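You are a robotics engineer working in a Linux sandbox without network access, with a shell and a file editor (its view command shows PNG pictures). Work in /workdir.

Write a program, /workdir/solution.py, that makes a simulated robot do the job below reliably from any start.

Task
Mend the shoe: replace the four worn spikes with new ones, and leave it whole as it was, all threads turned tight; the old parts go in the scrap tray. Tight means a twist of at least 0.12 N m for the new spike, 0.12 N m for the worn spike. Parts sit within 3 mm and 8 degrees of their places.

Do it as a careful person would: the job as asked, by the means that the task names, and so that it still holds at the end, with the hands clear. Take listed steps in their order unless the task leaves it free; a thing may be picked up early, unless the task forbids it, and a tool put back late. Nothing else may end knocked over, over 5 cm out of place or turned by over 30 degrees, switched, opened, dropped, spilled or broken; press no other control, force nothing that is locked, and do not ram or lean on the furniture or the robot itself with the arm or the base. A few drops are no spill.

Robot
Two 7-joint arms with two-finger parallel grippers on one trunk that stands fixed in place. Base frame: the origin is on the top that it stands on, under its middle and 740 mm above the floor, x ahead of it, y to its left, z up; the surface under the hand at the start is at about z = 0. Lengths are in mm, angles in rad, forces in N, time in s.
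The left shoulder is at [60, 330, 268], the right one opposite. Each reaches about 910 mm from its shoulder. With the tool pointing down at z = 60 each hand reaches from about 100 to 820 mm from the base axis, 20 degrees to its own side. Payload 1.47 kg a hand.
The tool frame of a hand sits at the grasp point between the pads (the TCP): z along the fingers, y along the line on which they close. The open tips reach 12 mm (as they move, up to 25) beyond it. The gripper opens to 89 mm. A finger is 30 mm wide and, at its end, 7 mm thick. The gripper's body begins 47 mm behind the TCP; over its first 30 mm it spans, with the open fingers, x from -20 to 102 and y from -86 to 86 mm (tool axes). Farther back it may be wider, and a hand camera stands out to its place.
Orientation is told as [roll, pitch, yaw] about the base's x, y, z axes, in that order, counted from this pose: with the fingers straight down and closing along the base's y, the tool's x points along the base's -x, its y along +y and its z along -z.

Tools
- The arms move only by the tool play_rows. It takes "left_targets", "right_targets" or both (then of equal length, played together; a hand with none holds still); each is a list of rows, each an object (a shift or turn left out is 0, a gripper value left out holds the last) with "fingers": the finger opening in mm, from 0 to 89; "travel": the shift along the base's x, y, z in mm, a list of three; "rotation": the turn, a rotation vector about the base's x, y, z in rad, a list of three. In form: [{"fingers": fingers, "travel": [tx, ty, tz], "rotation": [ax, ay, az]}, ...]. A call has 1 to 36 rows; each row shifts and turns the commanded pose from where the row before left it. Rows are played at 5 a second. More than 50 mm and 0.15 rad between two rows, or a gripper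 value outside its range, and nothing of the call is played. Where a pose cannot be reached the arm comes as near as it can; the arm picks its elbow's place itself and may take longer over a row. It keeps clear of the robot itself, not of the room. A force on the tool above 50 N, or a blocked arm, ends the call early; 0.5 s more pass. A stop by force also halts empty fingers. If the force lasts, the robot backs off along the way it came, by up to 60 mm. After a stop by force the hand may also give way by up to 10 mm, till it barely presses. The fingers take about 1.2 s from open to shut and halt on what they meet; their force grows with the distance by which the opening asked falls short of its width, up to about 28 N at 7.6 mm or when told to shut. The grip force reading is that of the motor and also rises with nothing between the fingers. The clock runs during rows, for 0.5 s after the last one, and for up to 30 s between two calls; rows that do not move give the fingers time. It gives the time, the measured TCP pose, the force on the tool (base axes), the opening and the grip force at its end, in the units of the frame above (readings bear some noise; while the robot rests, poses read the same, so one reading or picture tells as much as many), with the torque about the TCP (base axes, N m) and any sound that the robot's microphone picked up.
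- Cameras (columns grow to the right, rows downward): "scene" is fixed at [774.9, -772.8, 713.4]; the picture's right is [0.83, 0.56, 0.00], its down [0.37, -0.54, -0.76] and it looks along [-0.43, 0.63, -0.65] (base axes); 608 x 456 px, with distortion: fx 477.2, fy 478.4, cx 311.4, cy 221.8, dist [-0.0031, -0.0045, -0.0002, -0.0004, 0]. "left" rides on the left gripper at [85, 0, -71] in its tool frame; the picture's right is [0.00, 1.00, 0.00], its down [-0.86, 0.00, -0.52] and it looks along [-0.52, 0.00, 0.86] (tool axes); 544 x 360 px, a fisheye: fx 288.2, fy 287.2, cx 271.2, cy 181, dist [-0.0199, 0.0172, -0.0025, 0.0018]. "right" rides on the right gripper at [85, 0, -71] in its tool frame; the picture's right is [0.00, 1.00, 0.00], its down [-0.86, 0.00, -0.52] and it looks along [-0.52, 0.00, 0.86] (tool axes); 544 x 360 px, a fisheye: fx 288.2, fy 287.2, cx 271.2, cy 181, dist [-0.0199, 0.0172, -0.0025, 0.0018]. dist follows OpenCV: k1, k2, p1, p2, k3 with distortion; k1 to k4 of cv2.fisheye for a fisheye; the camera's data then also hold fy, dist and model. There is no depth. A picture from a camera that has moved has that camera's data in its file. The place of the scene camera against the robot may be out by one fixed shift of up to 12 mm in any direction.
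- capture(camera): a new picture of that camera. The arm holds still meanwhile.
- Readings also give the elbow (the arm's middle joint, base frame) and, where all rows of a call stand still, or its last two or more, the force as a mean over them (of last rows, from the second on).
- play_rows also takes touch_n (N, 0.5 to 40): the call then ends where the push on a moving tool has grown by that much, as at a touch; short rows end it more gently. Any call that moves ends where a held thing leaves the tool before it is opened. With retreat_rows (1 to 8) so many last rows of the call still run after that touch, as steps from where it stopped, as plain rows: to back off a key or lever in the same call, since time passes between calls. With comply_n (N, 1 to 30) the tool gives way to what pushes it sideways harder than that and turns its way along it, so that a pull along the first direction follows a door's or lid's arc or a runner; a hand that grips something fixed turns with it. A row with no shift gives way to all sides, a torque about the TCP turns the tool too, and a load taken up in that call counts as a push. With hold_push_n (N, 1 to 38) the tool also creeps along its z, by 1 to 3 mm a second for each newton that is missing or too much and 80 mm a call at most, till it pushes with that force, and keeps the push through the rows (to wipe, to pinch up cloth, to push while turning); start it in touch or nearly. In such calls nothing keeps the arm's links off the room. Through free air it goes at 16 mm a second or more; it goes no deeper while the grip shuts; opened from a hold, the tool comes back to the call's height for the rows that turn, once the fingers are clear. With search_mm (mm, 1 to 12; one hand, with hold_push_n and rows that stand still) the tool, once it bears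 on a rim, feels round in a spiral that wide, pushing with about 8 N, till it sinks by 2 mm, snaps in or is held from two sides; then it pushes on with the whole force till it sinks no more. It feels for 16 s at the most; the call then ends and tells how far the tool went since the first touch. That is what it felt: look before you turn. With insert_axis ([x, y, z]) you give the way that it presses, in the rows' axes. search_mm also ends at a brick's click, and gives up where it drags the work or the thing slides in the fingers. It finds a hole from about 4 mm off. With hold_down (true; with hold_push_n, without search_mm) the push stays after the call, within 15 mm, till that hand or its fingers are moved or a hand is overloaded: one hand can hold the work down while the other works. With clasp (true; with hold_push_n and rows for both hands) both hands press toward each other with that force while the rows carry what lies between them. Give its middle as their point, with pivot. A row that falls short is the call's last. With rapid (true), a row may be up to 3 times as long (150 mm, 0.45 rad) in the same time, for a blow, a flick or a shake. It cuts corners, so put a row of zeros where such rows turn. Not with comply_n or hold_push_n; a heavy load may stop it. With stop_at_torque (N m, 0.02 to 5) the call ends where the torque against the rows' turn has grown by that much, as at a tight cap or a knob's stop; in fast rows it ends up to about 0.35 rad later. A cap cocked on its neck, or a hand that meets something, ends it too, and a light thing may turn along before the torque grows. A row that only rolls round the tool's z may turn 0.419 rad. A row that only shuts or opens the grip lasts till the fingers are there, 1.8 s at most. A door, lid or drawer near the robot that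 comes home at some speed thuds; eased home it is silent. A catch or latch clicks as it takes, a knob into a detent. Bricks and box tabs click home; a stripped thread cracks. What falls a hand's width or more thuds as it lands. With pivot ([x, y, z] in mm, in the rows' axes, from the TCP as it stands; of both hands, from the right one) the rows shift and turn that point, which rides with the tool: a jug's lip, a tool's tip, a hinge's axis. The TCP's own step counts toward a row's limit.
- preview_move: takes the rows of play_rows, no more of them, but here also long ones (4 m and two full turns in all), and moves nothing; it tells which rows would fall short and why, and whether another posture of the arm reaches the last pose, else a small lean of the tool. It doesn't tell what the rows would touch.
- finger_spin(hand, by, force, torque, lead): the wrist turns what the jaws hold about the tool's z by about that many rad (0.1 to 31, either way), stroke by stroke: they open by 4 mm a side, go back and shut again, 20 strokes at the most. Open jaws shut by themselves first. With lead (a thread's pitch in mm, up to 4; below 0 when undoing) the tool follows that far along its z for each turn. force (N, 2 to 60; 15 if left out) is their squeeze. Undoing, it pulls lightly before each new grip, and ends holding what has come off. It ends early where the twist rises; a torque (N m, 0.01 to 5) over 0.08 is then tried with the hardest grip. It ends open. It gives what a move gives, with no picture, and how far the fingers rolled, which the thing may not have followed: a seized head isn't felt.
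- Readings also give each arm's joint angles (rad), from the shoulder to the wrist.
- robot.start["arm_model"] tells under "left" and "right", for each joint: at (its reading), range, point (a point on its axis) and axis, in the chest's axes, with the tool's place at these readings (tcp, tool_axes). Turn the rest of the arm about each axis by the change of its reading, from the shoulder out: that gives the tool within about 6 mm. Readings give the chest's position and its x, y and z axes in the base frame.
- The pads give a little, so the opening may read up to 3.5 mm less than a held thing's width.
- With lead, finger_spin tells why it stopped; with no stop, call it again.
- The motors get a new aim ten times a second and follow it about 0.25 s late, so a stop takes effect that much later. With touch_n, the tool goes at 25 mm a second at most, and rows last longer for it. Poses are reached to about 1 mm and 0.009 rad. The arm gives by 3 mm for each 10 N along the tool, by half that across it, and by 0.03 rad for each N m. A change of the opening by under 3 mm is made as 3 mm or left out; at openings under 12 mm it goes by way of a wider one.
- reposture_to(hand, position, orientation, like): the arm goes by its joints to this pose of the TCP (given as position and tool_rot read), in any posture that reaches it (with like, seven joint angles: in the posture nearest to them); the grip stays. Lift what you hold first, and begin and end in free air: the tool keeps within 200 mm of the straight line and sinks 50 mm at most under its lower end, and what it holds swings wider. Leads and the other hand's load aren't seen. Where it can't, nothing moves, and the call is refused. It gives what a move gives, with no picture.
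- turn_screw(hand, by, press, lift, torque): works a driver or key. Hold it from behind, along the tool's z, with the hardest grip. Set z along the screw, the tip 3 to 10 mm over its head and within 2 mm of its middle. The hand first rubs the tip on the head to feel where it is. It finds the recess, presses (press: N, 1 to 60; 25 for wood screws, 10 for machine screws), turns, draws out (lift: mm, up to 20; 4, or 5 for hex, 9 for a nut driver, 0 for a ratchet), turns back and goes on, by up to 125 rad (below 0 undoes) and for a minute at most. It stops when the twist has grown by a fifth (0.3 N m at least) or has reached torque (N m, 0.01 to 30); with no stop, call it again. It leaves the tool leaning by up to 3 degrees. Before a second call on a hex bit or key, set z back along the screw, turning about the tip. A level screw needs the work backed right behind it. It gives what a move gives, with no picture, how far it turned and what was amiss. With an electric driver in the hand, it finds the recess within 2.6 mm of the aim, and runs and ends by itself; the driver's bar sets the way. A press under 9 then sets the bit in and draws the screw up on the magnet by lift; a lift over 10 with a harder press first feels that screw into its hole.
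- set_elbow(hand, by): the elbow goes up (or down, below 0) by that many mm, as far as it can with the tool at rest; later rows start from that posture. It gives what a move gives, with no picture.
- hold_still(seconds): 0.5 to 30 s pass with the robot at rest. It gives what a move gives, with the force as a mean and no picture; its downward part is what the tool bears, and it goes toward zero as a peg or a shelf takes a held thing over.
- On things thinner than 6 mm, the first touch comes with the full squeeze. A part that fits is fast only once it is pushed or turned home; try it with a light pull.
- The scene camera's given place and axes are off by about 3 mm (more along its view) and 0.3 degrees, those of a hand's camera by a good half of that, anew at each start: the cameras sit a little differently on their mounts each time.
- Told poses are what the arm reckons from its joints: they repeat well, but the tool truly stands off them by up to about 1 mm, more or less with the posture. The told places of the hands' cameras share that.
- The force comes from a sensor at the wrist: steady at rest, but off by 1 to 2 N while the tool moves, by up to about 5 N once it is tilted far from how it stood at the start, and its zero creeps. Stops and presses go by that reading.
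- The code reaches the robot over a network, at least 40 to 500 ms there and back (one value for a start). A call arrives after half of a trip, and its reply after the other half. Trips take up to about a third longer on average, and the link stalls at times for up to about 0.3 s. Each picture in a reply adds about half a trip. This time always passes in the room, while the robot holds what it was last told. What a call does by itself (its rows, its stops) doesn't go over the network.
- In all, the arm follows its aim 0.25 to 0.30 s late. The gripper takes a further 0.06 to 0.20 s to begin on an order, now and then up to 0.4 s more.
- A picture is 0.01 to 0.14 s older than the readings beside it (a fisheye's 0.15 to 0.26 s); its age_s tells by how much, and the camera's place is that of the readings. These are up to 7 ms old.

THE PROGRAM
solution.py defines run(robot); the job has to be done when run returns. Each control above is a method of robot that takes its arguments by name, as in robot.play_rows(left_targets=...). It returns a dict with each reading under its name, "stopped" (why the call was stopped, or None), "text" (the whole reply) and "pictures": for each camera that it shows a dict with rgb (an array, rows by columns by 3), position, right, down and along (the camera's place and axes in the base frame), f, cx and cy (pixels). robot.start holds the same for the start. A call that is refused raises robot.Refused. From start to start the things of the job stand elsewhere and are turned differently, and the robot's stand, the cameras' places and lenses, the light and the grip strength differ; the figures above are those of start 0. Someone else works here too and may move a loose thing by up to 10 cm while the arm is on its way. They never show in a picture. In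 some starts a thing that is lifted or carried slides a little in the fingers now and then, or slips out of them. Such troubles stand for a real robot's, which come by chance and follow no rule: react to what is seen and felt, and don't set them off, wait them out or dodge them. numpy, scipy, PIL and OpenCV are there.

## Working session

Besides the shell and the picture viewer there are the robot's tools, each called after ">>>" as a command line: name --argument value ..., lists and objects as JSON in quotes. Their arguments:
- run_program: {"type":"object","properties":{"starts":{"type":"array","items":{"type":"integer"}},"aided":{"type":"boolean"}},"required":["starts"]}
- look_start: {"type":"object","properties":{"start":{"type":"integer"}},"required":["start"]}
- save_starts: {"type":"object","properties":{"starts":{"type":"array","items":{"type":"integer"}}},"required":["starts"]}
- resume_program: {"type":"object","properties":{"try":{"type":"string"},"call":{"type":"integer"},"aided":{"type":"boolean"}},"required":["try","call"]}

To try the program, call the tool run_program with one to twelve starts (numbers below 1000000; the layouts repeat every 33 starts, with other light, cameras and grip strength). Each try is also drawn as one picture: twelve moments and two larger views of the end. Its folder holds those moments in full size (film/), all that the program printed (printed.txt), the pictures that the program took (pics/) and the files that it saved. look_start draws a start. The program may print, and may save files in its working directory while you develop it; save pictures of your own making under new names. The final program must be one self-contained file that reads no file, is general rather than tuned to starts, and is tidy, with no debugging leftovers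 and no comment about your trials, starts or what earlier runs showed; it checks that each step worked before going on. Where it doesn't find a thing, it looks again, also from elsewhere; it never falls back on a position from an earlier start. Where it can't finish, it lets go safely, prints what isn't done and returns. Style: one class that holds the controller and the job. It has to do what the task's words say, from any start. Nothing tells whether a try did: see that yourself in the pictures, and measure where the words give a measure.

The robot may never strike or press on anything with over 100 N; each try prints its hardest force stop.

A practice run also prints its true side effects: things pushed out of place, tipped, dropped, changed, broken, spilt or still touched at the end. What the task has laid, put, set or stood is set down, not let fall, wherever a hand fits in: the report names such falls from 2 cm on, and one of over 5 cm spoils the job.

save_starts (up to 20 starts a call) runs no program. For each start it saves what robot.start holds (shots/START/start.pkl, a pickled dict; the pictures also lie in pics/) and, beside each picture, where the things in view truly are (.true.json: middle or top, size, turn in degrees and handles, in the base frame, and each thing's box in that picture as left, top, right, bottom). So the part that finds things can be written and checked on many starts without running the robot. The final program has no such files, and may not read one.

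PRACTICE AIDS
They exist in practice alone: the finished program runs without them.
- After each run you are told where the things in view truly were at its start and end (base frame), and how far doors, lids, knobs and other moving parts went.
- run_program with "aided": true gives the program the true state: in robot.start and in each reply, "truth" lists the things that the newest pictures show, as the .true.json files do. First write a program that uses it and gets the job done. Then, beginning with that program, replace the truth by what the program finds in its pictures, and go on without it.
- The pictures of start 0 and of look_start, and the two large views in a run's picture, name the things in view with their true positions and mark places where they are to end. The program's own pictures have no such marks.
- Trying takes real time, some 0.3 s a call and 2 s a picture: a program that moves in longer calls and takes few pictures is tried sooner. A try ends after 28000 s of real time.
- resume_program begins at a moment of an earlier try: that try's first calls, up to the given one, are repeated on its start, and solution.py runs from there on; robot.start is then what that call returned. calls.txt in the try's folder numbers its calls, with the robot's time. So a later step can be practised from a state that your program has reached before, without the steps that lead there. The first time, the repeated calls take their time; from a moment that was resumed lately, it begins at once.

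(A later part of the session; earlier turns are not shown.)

```bash
cd /workdir; cat mock1.txt; ls runs/013_start0; cut -c1-330 runs/013_start0/log.txt | head -130
```

```text
1 OK  sim 875s calls 402 pics 102 minclear 7.0 falls [] cpu 82s
       That failed: the spike isn't where it was seen.
       That failed: a worn spike is nowhere to be seen.
       That failed: a worn spike is nowhere to be seen.
       That failed: a worn spike is nowhere to be seen.
       That failed: a worn spike is nowhere to be seen.
     Not done: 1 worn spike(s) not seen in the tray.
2 OK  sim 668s calls 328 pics 39 minclear 12.6 falls [] cpu 33s
       That failed: the spike isn't where it was seen.
3 OK  sim 610s calls 298 pics 33 minclear 11.3 falls [] cpu 27s
       That failed: the spike isn't where it was seen.
4 OK  sim 645s calls 313 pics 37 minclear 11.3 falls [] cpu 30s
5 BAD sim 10s calls 6 pics 0 minclear 50.6 falls [] cpu 1s
       That failed: there is no free way for the arm.
       That failed: there is no free way for the arm.
       That failed: there is no free way for the arm.
     Not done: the shoe was not inspected.
6 BAD sim 10s calls 6 pics 0 minclear 52.0 falls [] cpu 1s
       That failed: there is no free way for the arm.
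       That failed: there is no free way for the arm.
       That failed: there is no free way for the arm.
     Not done: the shoe was not inspected.
7 BAD sim 705s calls 338 pics 59 minclear 14.6 falls [] cpu 79s
       That failed: the spike isn't where it was seen.
       That failed: no hand can get there.
       That failed: the spike isn't where it was seen.
       That failed: there is no free way for the arm.
       That failed: the spike isn't where it was seen.
       That failed: no hand can get there.
       That failed: the spike isn't where it was seen.
       That failed: no hand can get there.
       That failed: the spike isn't where it was seen.
       That failed: no hand can get there.
       That failed: no hand can get there.
       That failed: no hand can get there.
       That failed: the spike isn't where it was seen.
       That failed: the spike isn't where it was seen.
     Not done: socket 8 is empty.
8 OK  sim 680s calls 330 pics 43 minclear 6.0 falls [] cpu 38s
       That failed: the spike isn't where it was seen.
       That failed: the spike isn't where it was seen.
9 OK  sim 705s calls 338 pics 68 minclear 7.1 falls [] cpu 37s
       That failed: a worn spike is nowhere to be seen.
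       That failed: the spike isn't where it was seen.
       That failed: the spike isn't where it was seen.
       That failed: the spike isn't where it was seen.
     Not done: 2 worn spike(s) not seen in the tray.
10 OK  sim 677s calls 325 pics 38 minclear 9.3 falls [] cpu 40s
       That failed: the spike isn't where it was seen.
11 OK  sim 870s calls 409 pics 101 minclear 10.8 falls [] cpu 63s
       That failed: the spike isn't where it was seen.
       That failed: the spike isn't where it was seen.
       That failed: a worn spike is nowhere to be seen.
       That failed: a worn spike is nowhere to be seen.
       That failed: the spike isn't where it was seen.
       That failed: a worn spike is nowhere to be seen.
     Not done: 1 worn spike(s) not seen in the tray.
12 OK  sim 621s calls 300 pics 34 minclear 12.8 falls [] cpu 27s
13 BAD sim 21s calls 14 pics 0 minclear 16.1 falls [] cpu 1s
       That failed: there is no free way for the arm.
       That failed: there is no free way for the arm.
       That failed: there is no free way for the arm.
     Not done: the shoe was not inspected.
14 OK  sim 628s calls 304 pics 34 minclear 8.6 falls [] cpu 33s
       That failed: the spike isn't where it was seen.
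15 OK  sim 756s calls 369 pics 46 minclear 7.1 falls [] cpu 43s
       That failed: the spike isn't where it was seen.
calls.txt
film
film.png
log.txt
pics
printed.txt
replies.pkl
solution.py
== getting ready
Getting ready.
   shoe [ 476.77 -345.35] -45.24 wnnnwwnw 7 tray (array([199.84, -69.59]), -44) block [ 567.5  -440.69] new [[468.0, -220.0, 7.0], [349.0, -328.0, 7.0], [441.0, -498.0, 7.0], [664.0, -378.0, 7.0]] worn [] scr 0
   shoe [ 471.05 -339.17] -45.44 wnnnwwnw 15 tray (array([191.12, -58.27]), -45) block [ 561.67 -434.53] new [[344.0, -321.0, 7.0], [435.0, -492.0, 7.0], [658.0, -373.0, 7.0], [468.0, -220.0, 7.0]] worn [] scr 0
   shoe [ 470.35 -339.53] -45.14 wnnnwwnw 22 tray (array([191.12, -58.27]), -45) block [ 564.87 -436.54] new [[437.0, -495.0, 7.0], [464.0, -214.0, 7.0], [661.0, -373.0, 7.0], [344.0, -321.0, 7.0]] worn [] scr 0
1 prepare>release l 1x{'fingers': 36.0}  t 2.4 p [391.6, -10.4, 396.3] r [0.0, 0.0, 0.0] F [-0.1, -0.1, -0.1] Tz 0.01 w 36.0  
2 park>travel>swing l   t 6.4 p [287.7, 339.9, 636.6] r [-0.237, -0.452, 0.852] F [0.5, -0.3, 0.2] Tz 0.02 w 36.0 q [-0.188, -0.707, 0.113, 1.511, -0.054, 1.843, -2.456] 
3 park>travel>swing l   t 8.6 p [85.2, 464.4, 610.8] r [-0.365, -0.166, 1.812] F [0.0, -0.3, 0.4] Tz 0.01 w 36.0 q [-1.276, -0.806, -0.171, 1.518, 0.175, 2.122, -2.66] 
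4 park>travel>swing l   t 11.1 p [-129.6, 654.3, 418.2] r [0.002, -0.002, 2.901] F [-0.1, -0.4, 0.5] Tz 0.0 w 36.0 q [-1.998, -0.3, -0.077, 1.798, -0.026, 1.642, -2.316] 
5 prepare>release r 1x{'fingers': 36.0}  t 12.8 p [376.5, -433.9, 372.6] r [0.002, 0.002, -0.002] F [-0.2, 0.2, -0.1] Tz 0.0 w 36.0  
6 park>travel>swing r   t 15.4 p [-24.3, -696.3, 417.9] r [0.0, -0.003, -1.155] F [-0.3, 0.3, -0.2] Tz -0.01 w 36.0 q [-1.763, -0.302, -0.028, 1.803, -0.007, 1.639, 2.508] 
7 go>travel>swing r   t 23.6 p [319.2, -541.4, 395.3] r [-0.009, -0.087, 0.026] F [0.1, 0.4, -0.3] Tz 0.0 w 36.0 q [-1.299, -0.574, 0.384, 2.049, 0.274, 1.576, 2.159] 
8 go>travel>swing r   t 25.8 p [378.9, -243.9, 286.3] r [-0.002, 0.002, 1.044] F [-0.6, 0.4, -0.7] Tz 0.0 w 36.0 q [-0.873, -0.846, 0.808, 2.307, 0.572, 1.506, 1.791] 
9 look_at>look>capture capture right
   shoe [ 469.74 -339.67] -45.21 wnnnwwnw 29 tray (array([189.55, -62.46]), -45) block [ 559.89 -435.17] new [[342.0, -322.0, 7.0], [656.0, -373.0, 7.0], [437.0, -495.0, 7.0], [464.0, -214.0, 7.0]] worn [[1127.0, -338.0, 7.0]] scr 0
10 go>travel>swing r   t 30.0 p [406.3, -266.8, 281.8] r [0.004, -0.302, 2.617] F [-0.4, 0.4, -0.1] Tz 0.0 w 36.0 q [-0.677, -0.283, 0.658, 2.086, 0.302, 1.562, 0.419] 
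11 look_at>look>capture capture right
   shoe [ 469.9  -339.24] -45.18 wnnnwwnw 34 tray (array([189.55, -62.46]), -45) block [ 559.89 -435.17] new [[462.0, -214.0, 7.0], [342.0, -322.0, 7.0], [656.0, -373.0, 7.0], [437.0, -495.0, 7.0]] worn [[1127.0, -338.0, 7.0]] scr 0
12 go>travel>swing r   t 33.4 p [371.7, -253.6, 286.4] r [0.0, -0.001, -2.093] F [-0.5, 0.3, -0.2] Tz 0.0 w 36.0 q [-0.29, -0.6, 0.415, 2.363, 0.236, 1.346, -1.044] 
13 look_at>look>capture capture right
   shoe [ 470.14 -339.16] -45.13 wnnnwwnw 41 tray (array([191.02, -61.74]), -45) block [ 561.05 -434.28] new [[462.0, -214.0, 7.0], [657.0, -372.0, 7.0], [434.0, -493.0, 7.0], [342.0, -322.0, 7.0]] worn [[1127.0, -338.0, 7.0]] scr 0
== unscrewing the worn spike in socket 1
Unscrewing the worn spike in socket 1.
14 go>travel>swing r   t 35.8 p [470.1, -339.9, 224.7] r [-0.005, -0.004, -2.618] F [-0.1, -0.2, -0.1] Tz 0.01 w 36.0 q [-0.515, -0.209, 0.463, 2.248, 0.108, 1.089, -0.635] 
15 unscrew>look>capture capture right
   shoe [ 470.11 -339.27] -45.16 wnnnwwnw 48 tray (array([190.28, -59.98]), -45) block [ 561.84 -434.51] new [[462.0, -214.0, 7.0], [435.0, -493.0, 7.0], [657.0, -372.0, 7.0], [342.0, -322.0, 7.0]] worn [[1127.0, -338.0, 7.0]] scr 0
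16 unscrew>straddle>move r 3x{'travel': [0.0, 0.21, -16.23]}  t 37.9 p [470.1, -338.5, 176.4] r [0.0, 0.0, -2.616] F [-0.2, 0.5, -0.1] Tz 0.0 w 36.0  
17 unscrew>straddle>move r 1x{'travel': [0.01, -0.77, -0.4]}  t 38.8 p [470.1, -338.6, 176.9] r [0.0, 0.002, -2.618] F [-0.2, 0.5, -0.1] Tz 0.0 w 36.0  
18 unscrew>straddle>feel_toward r 14x{'travel': [0.0, -0.05, -1.42]} {'touch_n': 3.0} t 42.0 p [470.0, -339.2, 162.0] r [0.0, 0.0, -2.618] F [-0.8, 0.1, 0.7] Tz 0.0 w 36.0  ["stopped in row 12 (right hand): the force on the tool changed by as much as was asked; the commanded pose now lies on the row's line, as far along as the t
19 unscrew>grip_at>move r 1x{'travel': [0.11, -0.07, 3.5]}  t 42.9 p [469.9, -339.0, 165.4] r [0.002, 0.002, -2.618] F [-0.4, 0.1, -0.3] Tz -0.01 w 36.0  
20 unscrew>grip_at>shut r 1x{'fingers': 0}  t 44.4 p [469.8, -338.8, 165.2] r [0.0, 0.002, -2.618] F [-1.0, 1.0, -0.3] Tz 0.0 w 24.1  
21 unscrew>twist r 11x{'rotation': [0.0, 0.0, 0.19], 'travel': [0.0, 0.0, 0.09]}  t 47.3 p [469.9, -339.0, 166.2] r [0.001, 0.005, -0.524] F [-0.9, 0.7, 0.0] Tz -0.03 w 24.1  
22 unscrew>lifts_off r 3x{'travel': [0.0, 0.0, 1.3]}  t 48.6 p [469.9, -339.1, 166.2] r [0.003, 0.006, -0.525] F [3.9, 0.1, -8.7] Tz 0.0 w 24.1  
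23 unscrew>release r 1x{'fingers': 36.0}  t 50.8 p [469.9, -339.0, 166.2] r [0.001, 0.006, -0.525] F [-0.3, 0.1, -0.1] Tz -0.01 w 36.0  
24 unscrew>grip_at>move r 15x{'travel': [0.01, -0.02, -0.05], 'rotation': [-0.0, 0.0, -0.14]}  t 54.5 p [469.8, -338.9, 170.0] r [0.005, -0.005, -2.618] F [-0.7, -0.1, -0.5] Tz -0.01 w 36.0  
25 unscrew>grip_at>move r 1x{'travel': [0.31, -0.37, -4.5], 'rotation': [0.01, -0.0, -0.0]}  t 55.4 p [470.5, -340.0, 166.5] r [0.004, 0.002, -2.616] F [-0.4, 0.3, 0.2] Tz -0.01 w 36.0  
26 unscrew>grip_at>shut r 1x{'fingers': 0}  t 56.9 p [470.0, -338.9, 166.4] r [0.0, 0.002, -2.614] F [-2.6, 2.6, 1.3] Tz 0.01 w 24.1  
27 unscrew>twist r 11x{'rotation': [0.0, 0.0, 0.19], 'travel': [0.0, 0.0, 0.09]}  t 59.9 p [469.7, -338.9, 167.3] r [0.0, 0.006, -0.52] F [-1.8, 2.3, 0.8] Tz -0.03 w 24.1  
28 unscrew>lifts_off r 3x{'travel': [0.0, 0.0, 1.3]}  t 61.2 p [469.6, -338.9, 167.3] r [0.0, 0.004, -0.52] F [2.4, 2.7, -8.0] Tz 0.0 w 24.1  
29 unscrew>release r 1x{'fingers': 36.0}  t 62.7 p [469.7, -338.9, 167.3] r [0.002, 0.006, -0.52] F [0.1, 0.2, -0.5] Tz -0.01 w 36.0  
30 unscrew>grip_at>move r 15x{'travel': [0.03, -0.02, -0.12], 'rotation': [-0.0, 0.0, -0.14]}  t 66.4 p [470.7, -340.0, 169.6] r [-0.005, -0.005, -2.62] F [-0.2, 0.2, -0.5] Tz 0.0 w 36.0  
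31 unscrew>grip_at>move r 1x{'travel': [-0.59, 0.73, -4.1], 'rotation': [-0.0, -0.01, 0.0]}  t 67.5 p [470.0, -339.2, 166.1] r [0.004, -0.004, -2.617] F [-0.1, 0.1, -0.6] Tz -0.01 w 36.0  
32 unscrew>grip_at>shut r 1x{'fingers': 0}  t 69.0 p [469.7, -338.9, 166.0] r [0.002, -0.004, -2.617] F [-1.4, 1.3, -0.4] Tz 0.0 w 24.1  
33 unscrew>twist r 11x{'rotation': [0.0, 0.0, 0.19], 'travel': [0.0, 0.0, 0.09]}  t 71.9 p [469.6, -338.9, 166.8] r [0.003, -0.002, -0.52] F [-0.3, 0.3, -0.2] Tz -0.02 w 24.1  
34 unscrew>lifts_off r 3x{'travel': [0.0, 0.0, 1.3]}  t 73.2 p [469.6, -338.9, 166.9] r [0.003, -0.002, -0.522] F [3.1, 0.1, -6.6] Tz 0.0 w 24.1  
35 unscrew>release r 1x{'fingers': 36.0}  t 75.0 p [469.6, -338.9, 166.8] r [0.003, -0.002, -0.522] F [-0.2, 0.2, -0.4] Tz 0.0 w 36.0  
36 unscrew>grip_at>move r 15x{'travel': [0.03, -0.02, -0.09], 'rotation': [0.0, 0.0, -0.14]}  t 78.7 p [470.1, -339.2, 168.9] r [-0.003, 0.002, -2.623] F [-0.1, 0.2, -0.1] Tz 0.0 w 36.0  
37 unscrew>grip_at>move r 1x{'travel': [0.01, -0.07, -3.4], 'rotation': [-0.0, 0.0, 0.01]}  t 79.7 p [469.5, -339.8, 165.3] r [0.005, 0.001, -2.613] F [0.1, 0.6, 0.0] Tz 0.01 w 36.0  
38 unscrew>grip_at>shut r 1x{'fingers': 0}  t 81.2 p [469.6, -339.0, 165.5] r [0.003, 0.001, -2.611] F [-1.0, 1.9, 0.0] Tz 0.0 w 24.1  
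39 unscrew>twist r 11x{'rotation': [0.0, 0.0, 0.19], 'travel': [0.0, 0.0, 0.09]}  t 84.1 p [469.7, -339.3, 166.1] r [0.004, 0.0, -0.52] F [-0.1, 0.2, -0.4] Tz 0.0 w 24.1  
40 unscrew>lifts_off r 3x{'travel': [0.0, 0.0, 1.3]}  t 85.4 p [469.9, -339.5, 170.6] r [0.006, 0.0, -0.522] F [-0.2, -0.1, -0.3] Tz -0.01 w 24.1  
41 unscrew>move r 1x{'travel': [0.0, 0.0, 16.0]}  t 86.4 p [469.4, -339.3, 185.9] r [0.004, 0.0, -0.522] F [-0.3, 0.2, -0.2] Tz 0.0 w 24.1  
42 unscrew>move r 15x{'travel': [0.05, 0.0, 0.31], 'rotation': [-0.0, 0.0, -0.14]}  t 90.1 p [469.5, -339.4, 190.7] r [-0.002, -0.002, -2.618] F [-0.2, 0.4, -0.3] Tz 0.01 w 24.1  
== laying worn spike 1 in the tray
Laying worn spike 1 in the tray.
43 go>travel>swing r   t 92.5 p [397.6, -125.9, 197.3] r [0.012, 0.08, -2.463] F [-0.4, 0.1, -0.1] Tz 0.0 w 24.1 q [-0.051, -0.325, 0.565, 2.433, 0.222, 0.915, -0.311] 
44 go>travel>swing r   t 93.8 p [190.2, -60.4, 93.1] r [-0.002, 0.0, -2.092] F [-0.5, -0.2, -0.4] Tz 0.0 w 24.1 q [0.37, -0.469, 0.82, 2.796, 0.511, 0.745, -0.307] 
45 scrap>look>capture capture right
   shoe [ 470.1  -339.27] -45.16 -nnnwwnw 48 tray (array([190.15, -65.42]), -45) block [ 561.84 -434.51] new [[340.0, -320.0, 7.0], [462.0, -214.0, 7.0], [435.0, -493.0, 7.0], [657.0, -372.0, 7.0]] worn [[1127.0, -338.0, 7.0]] scr 0
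46 scrap>put_down>move r 3x{'travel': [0.03, 0.14, -15.2]}  t 96.6 p [189.9, -59.7, 48.1] r [0.0, 0.002, -2.092] F [0.0, -0.1, -0.2] Tz 0.0 w 24.1  
47 scrap>put_down>feel_toward r 16x{'travel': [0.02, -0.02, -1.48]} {'touch_n': 3.0} t 99.8 p [190.6, -58.7, 32.8] r [0.004, -0.002, -2.098] F [0.1, 0.4, 0.1] Tz 0.0 w 24.1  ["stopped in row 13 (right hand): the force on the tool changed by as much as was asked; the commanded pose now lies on the row's line, as far along as the 
48 scrap>put_down>release r 1x{'fingers': 36.0}  t 101.1 p [189.7, -59.2, 32.9] r [0.004, -0.002, -2.098] F [-0.1, 0.0, -0.5] Tz 0.0 w 36.0  
49 scrap>put_down>move r 1x{'travel': [-0.05, 0.07, 20.0]}  t 102.0 p [189.8, -59.4, 52.6] r [0.004, 0.0, -2.1] F [-0.4, 0.0, -0.3] Tz 0.01 w 36.0  
50 scrap>put_down>withdraw r 2x{'travel': [-0.03, 0.02, 10.0]}  t 103.3 p [190.2, -59.2, 72.9] r [0.004, 0.0, -2.098] F [0.2, 0.3, -0.6] Tz -0.01 w 36.0  
51 scrap>look>capture capture right
   shoe [ 470.1  -339.27] -45.16 -nnnwwnw 48 tray (array([190.59, -64.74]), -45) block [ 561.84 -434.51] new [[341.0, -322.0, 7.0], [462.0, -214.0, 7.0], [435.0, -493.0, 7.0], [657.0, -372.0, 7.0]] worn [[1127.0, -338.0, 7.0]] scr 1
== fetching a new spike for socket 1
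Fetching a new spike for socket 1.
52 go>travel>swing r   t 107.0 p [520.8, -308.2, 249.1] r [-0.166, 0.572, -2.888] F [-0.2, -0.1, -0.5] Tz 0.0 w 36.0 q [-0.19, -0.326, 0.147, 2.487, 0.707, 0.581, -0.866] 
53 go>travel>swing r   t 109.2 p [426.6, -394.1, 220.7] r [-0.389, 0.4, -3.065] F [0.1, 0.2, -0.5] Tz -0.01 w 36.0 q [-0.29, -0.431, -0.14, 2.574, 0.6, 0.934, -0.925] 
54 go>travel>swing r   t 110.4 p [327.2, -382.4, 117.7] r [-0.504, 0.002, 3.138] F [0.1, 0.0, -0.4] Tz 0.0 w 36.0 q [-0.41, -0.312, -0.103, 2.719, 0.475, 1.042, -0.81] 
55 look_at>look>capture capture right
   shoe [ 470.1  -339.27] -45.16 -nnnwwnw 48 tray (array([190.22, -59.5 ]), -45) block [ 561.84 -434.51] new [[342.0, -323.0, 7.0], [350.0, -201.0, 146.0], [462.0, -214.0, 7.0], [435.0, -493.0, 7.0], [657.0, -372.0, 7.0]] worn [[387.0, -242.0, 146.0], [1127.0, -338.0, 7.0]] scr 1
   locate 1 [ 342.82 -323.23    7.04] tilt 1 misfit 0.044 floor 0.0 truth [342.0, -323.0, 7.0] tilt 0 err [ 0.82 -0.23  0.04]
56 go>travel>swing r   t 113.9 p [332.7, -361.7, 79.9] r [0.005, -0.611, 1.304] F [0.1, 0.2, -0.1] Tz 0.01 w 36.0 q [-0.44, -0.237, -0.065, 2.824, 0.778, 0.888, 0.73] 
57 fetch>move r 1x{'travel': [-0.05, 0.5, 0.33]}  t 114.8 p [332.4, -360.8, 80.2] r [0.003, -0.611, 1.307] F [-0.5, 0.0, -0.2] Tz -0.03 w 36.0  
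58 fetch>look>capture capture right
   shoe [ 470.1  -339.27] -45.16 -nnnwwnw 48 tray (array([190.11, -53.32]), -45) block [ 561.84 -434.51] new [[343.0, -322.0, 7.0], [350.0, -201.0, 146.0], [462.0, -214.0, 7.0], [435.0, -493.0, 7.0], [657.0, -372.0, 7.0]] worn [[-52.0, 310.0, 7.0], [387.0, -242.0, 146.0], [1127.0, -338.0, 7.0]] scr 1
   locate 2 [ 341.98 -324.41    7.19] tilt 3 misfit 0.050 floor 0.0 truth [342.0, -323.0, 7.0] tilt 0 err [-0.02 -1.41  0.19]
59 fetch>pick_up>move r 2x{'travel': [2.67, 10.29, -16.3]}  t 116.7 p [338.0, -339.9, 46.9] r [-0.007, -0.609, 1.316] F [0.2, 0.2, 0.0] Tz 0.01 w 36.0  
60 fetch>pick_up>move r 1x{'travel': [-0.26, -0.32, 0.71], 'rotation': [0.0, 0.01, -0.0]}  t 117.6 p [337.8, -340.2, 48.6] r [0.0, -0.613, 1.313] F [0.3, 0.1, -0.2] Tz 0.03 w 36.0  
61 fetch>pick_up>feel_toward r 14x{'travel': [0.21, 0.79, -1.24]} {'touch_n': 5} t 121.1 p [340.6, -329.8, 31.4] r [0.0, -0.613, 1.303] F [-0.2, -0.1, -0.5] Tz -0.01 w 36.0  
62 fetch>pick_up>shut r 1x{'fingers': 0}  t 122.7 p [340.3, -329.8, 31.2] r [0.0, -0.613, 1.302] F [-0.2, -0.1, -0.5] Tz -0.01 w 24.8  
63 fetch>pick_up>withdraw r 3x{'travel': [-3.06, -11.09, 16.36]}  t 124.0 p [330.7, -362.7, 81.3] r [0.0, -0.614, 1.302] F [-0.3, 0.3, -0.6] Tz -0.03 w 24.8  
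64 look_in_hand>look>capture capture right
   shoe [ 470.1  -339.27] -45.16 -nnnwwnw 48 tray (array([189.69, -52.99]), -46) block [ 561.84 -434.51] new [[350.0, -201.0, 146.0], [462.0, -214.0, 7.0], [435.0, -493.0, 7.0], [657.0, -372.0, 7.0]] worn [[-52.0, 309.0, 7.0], [387.0, -242.0, 146.0], [1127.0, -338.0, 7.0]] scr 1
   inside [ 9.79 -0.48 24.23] axis [-0.61  0.01 -0.79] truth [333.0, -356.0, 57.0] tilt 1 err [-0.26 -1.08 -1.15]
== starting a new spike in socket 1
Starting a new spike in socket 1.
65 go>travel>swing r   t 126.3 p [313.1, -614.8, 81.4] r [0.0, -0.613, 0.524] F [-0.7, -0.3, -0.6] Tz -0.01 w 24.8 q [-0.721, 0.054, -0.398, 2.513, 0.894, 0.859, 0.801] 
66 set_aside>put_down>move r 3x{'travel': [10.25, 6.26, -11.59]}  t 127.7 p [345.2, -594.1, 46.6] r [0.0, -0.613, 0.525] F [0.2, -0.1, -0.1] Tz 0.01 w 24.8  
67 set_aside>put_down>feel_toward r 16x{'travel': [-0.08, -0.12, -1.44]} {'touch_n': 3.0} t 131.2 p [343.9, -595.2, 31.4] r [0.0, -0.604, 0.525] F [-0.1, -0.2, 0.3] Tz 0.02 w 24.4  ["stopped in row 14 (right hand): the force on the tool changed by as much as was asked; the commanded pose now lies on the row's line, as far along 
68 set_aside>put_down>release r 1x{'fingers': 36.0}  t 132.4 p [343.9, -595.2, 31.4] r [0.0, -0.604, 0.525] F [0.2, -0.1, 0.0] Tz 0.02 w 35.6  
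69 set_aside>put_down>move r 1x{'travel': [-9.83, -5.69, 16.46]}  t 133.4 p [334.2, -601.2, 47.3] r [0.0, -0.604, 0.525] F [-0.1, 0.2, -0.1] Tz -0.02 w 35.6  
70 set_aside>put_down>withdraw r 3x{'travel': [-6.55, -3.8, 10.97]}  t 134.7 p [314.5, -612.7, 80.9] r [-0.002, -0.604, 0.525] F [0.1, 0.0, -0.5] Tz 0.0 w 35.6  
== fetching a new spike for socket 1
Fetching a new spike for socket 1.
71 go>travel>swing r   t 136.9 p [356.3, -581.2, 132.4] r [-0.002, 0.004, 1.046] F [-0.2, 0.1, -0.1] Tz 0.0 w 35.6 q [-0.536, -0.131, -0.166, 2.482, -0.035, 0.787, 1.421] 
72 look_at>look>capture capture right
   shoe [ 470.1  -339.27] -45.16 -nnnwwnw 48 tray (array([196.09, -57.7 ]), -45) block [ 561.84 -434.51] new [[350.0, -592.0, 7.0], [350.0, -201.0, 146.0], [462.0, -214.0, 7.0], [435.0, -493.0, 7.0], [657.0, -372.0, 7.0]] worn [[-52.0, 309.0, 7.0], [387.0, -242.0, 146.0], [1127.0, -338.0, 7.0]] scr 1
   locate 1 [ 349.9  -592.7     7.11] tilt 2 misfit 0.038 floor 0.0 truth [350.0, -592.0, 7.0] tilt 0 err [-0.1  -0.7   0.11]
73 go>travel>swing r   t 138.9 p [349.9, -593.0, 89.3] r [-0.002, 0.002, 0.786] F [-0.4, 0.1, -0.1] Tz -0.01 w 35.6 q [-0.559, -0.021, -0.178, 2.513, -0.01, 0.648, 1.627] 
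74 fetch>move r 1x{'travel': [-0.0, 0.3, 0.31]}  t 139.9 p [349.8, -592.3, 89.6] r [-0.002, 0.002, 0.786] F [-0.1, 0.0, 0.0] Tz -0.01 w 35.6  
75 fetch>look>capture capture right
   shoe [ 470.1  -339.27] -45.16 -nnnwwnw 48 tray (array([187.89, -54.3 ]), -43) block [ 561.84 -434.51] new [[350.0, -592.0, 7.0], [435.0, -494.0, 7.0], [350.0, -201.0, 146.0], [462.0, -214.0, 7.0], [657.0, -372.0, 7.0]] worn [[-52.0, 309.0, 7.0], [387.0, -242.0, 146.0], [1127.0, -338.0, 7.0]] scr 1
   locate 2 [ 349.46 -592.67    7.14] tilt 2 misfit 0.036 floor 0.0 truth [350.0, -592.0, 7.0] tilt 0 err [-0.54 -0.67  0.14]
76 fetch>pick_up>move r 2x{'travel': [-0.17, -0.18, -19.98]}  t 141.6 p [349.5, -592.7, 49.2] r [0.005, 0.0, 0.787] F [0.0, -0.1, 0.0] Tz -0.01 w 35.6  
77 fetch>pick_up>feel_toward r 14x{'travel': [-0.0, 0.0, -1.4]} {'touch_n': 5} t 145.2 p [349.5, -592.9, 30.1] r [0.005, 0.0, 0.785] F [-0.3, 0.2, 0.2] Tz -0.01 w 35.6  
78 fetch>pick_up>shut r 1x{'fingers': 0}  t 146.5 p [349.4, -593.0, 30.3] r [0.004, -0.009, 0.785] F [0.0, 0.2, 0.0] Tz -0.01 w 24.8  
79 fetch>pick_up>withdraw r 3x{'travel': [-0.05, -0.12, 13.33]}  t 147.9 p [349.6, -593.5, 70.4] r [0.002, -0.009, 0.785] F [-0.1, 0.0, -0.6] Tz -0.01 w 24.8  
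80 look_in_hand>look>capture capture right
   shoe [ 470.1  -339.27] -45.16 -nnnwwnw 48 tray (array([187.89, -54.3 ]), -43) block [ 561.84 -434.51] new [[435.0, -495.0, 7.0], [350.0, -201.0, 146.0], [462.0, -214.0, 7.0], [657.0, -372.0, 7.0]] worn [[-52.0, 309.0, 7.0], [387.0, -242.0, 146.0], [1127.0, -338.0, 7.0]] scr 1
   inside [-2.84 -0.18 27.02] axis [-0.06 -0.03 -1.  ] truth [351.0, -593.0, 48.0] tilt 0 err [ 0.86  1.59 -4.59]
== starting a new spike in socket 1
Starting a new spike in socket 1.
81 go>travel>swing r   t 151.2 p [470.2, -338.3, 225.7] r [0.005, 0.0, 2.62] F [-0.1, -0.1, -0.5] Tz -0.01 w 24.8 q [-0.148, -0.192, 0.124, 2.251, 0.023, 1.082, 0.483] 
82 insert>move r 2x{'travel': [-0.05, -0.49, -19.34]}  t 152.3 p [470.3, -340.0, 187.0] r [-0.009, -0.002, 2.618] F [0.0, 0.1, -0.4] Tz 0.0 w 24.8  
83 look_in_hand>look>capture capture right
   shoe [ 470.1  -339.27] -45.16 -nnnwwnw 48 tray (array([187.89, -54.3 ]), -43) block [ 562.31 -435.9 ] new [[435.0, -493.0, 7.0], [462.0, -214.0, 7.0], [350.0, -201.0, 146.0], [657.0, -372.0, 7.0]] worn [[-52.0, 309.0, 7.0], [387.0, -242.0, 146.0], [1127.0, -338.0, 7.0]] scr 1
   inside [-2.84 -0.18 27.02] axis [-0.06 -0.03 -1.  ] truth [470.0, -339.0, 164.0] tilt 1 err [-1.99  0.81 -4.01]
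84 insert>move r 1x{'travel': [1.93, -0.45, -8.0], 'rotation': [-0.01, 0.0, 0.0]}  t 154.1 p [472.4, -340.2, 178.6] r [0.004, 0.002, 2.618] F [-0.6, -0.1, -0.3] Tz 0.0 w 24.8  
85 insert>feel_toward r 9x{'travel': [-0.02, -0.03, -1.4]} {'touch_n': 3.0} t 156.9 p [472.5, -340.8, 168.1] r [0.004, 0.002, 2.618] F [-0.1, 0.2, 0.2] Tz -0.01 w 24.8  ["stopped in row 9 (right hand): the force on the tool changed by as much as was asked; the commanded pose now lies on the row's line, as far along as the tool g
86 insert r 2x{} {'hold_push_n': 8, 'search_mm': 5} t 165.8 p [470.3, -338.9, 166.7] r [0.005, 0.002, 2.609] F [-1.1, -0.5, 0.3] Tz 0.01 w 24.8  ['the right tool went since the first touch: [-2.3, 1.7, -1.4]', 'stopped in row 2 (right hand): it sank and bears again, or is held from two sides; the commanded pose is now the measur
87 insert r 1x{'travel': [0.0, 0.0, -1.5]}  t 166.8 p [470.3, -338.9, 166.7] r [0.005, 0.002, 2.611] F [-3.0, -0.3, 4.4] Tz 0.0 w 24.8  
88 insert>twist r 15x{'rotation': [0.0, 0.0, -0.14], 'travel': [0.0, 0.0, -0.07]} {'pivot': [-0.0, -0.0, -0.0]} t 170.5 p [469.5, -339.3, 165.6] r [0.003, 0.004, 0.52] F [-5.0, -0.7, 5.1] Tz 0.03 w 24.8  
89 insert r 1x{'travel': [0.0, 0.0, 1.0]}  t 171.4 p [469.5, -339.3, 165.7] r [0.003, 0.002, 0.52] F [-3.8, -0.7, 3.1] Tz 0.02 w 24.8  
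90 insert>lifts_off r 3x{'travel': [0.0, 0.0, 1.3]}  t 172.8 p [469.5, -339.3, 165.7] r [0.003, 0.002, 0.52] F [-0.7, -1.9, -7.1] Tz 0.03 w 24.8  
91 insert>release r 1x{'fingers': 36.0}  t 174.9 p [469.6, -339.3, 165.7] r [0.001, 0.004, 0.52] F [-0.1, 0.1, -0.1] Tz -0.02 w 35.6  
92 insert>tighten>move r 1x{'travel': [0.0, 0.0, 3.0]}  t 175.9 p [469.8, -338.6, 170.8] r [0.001, 0.004, 0.52] F [-0.4, -0.3, -0.5] Tz -0.01 w 35.6  
93 tighten>straddle>move r 15x{'travel': [0.02, -0.04, 0.35], 'rotation': [0.0, -0.0, 0.14]}  t 179.6 p [470.4, -339.1, 175.7] r [0.009, 0.0, 2.614] F [-0.5, -0.4, -0.5] Tz 0.0 w 35.6  
```

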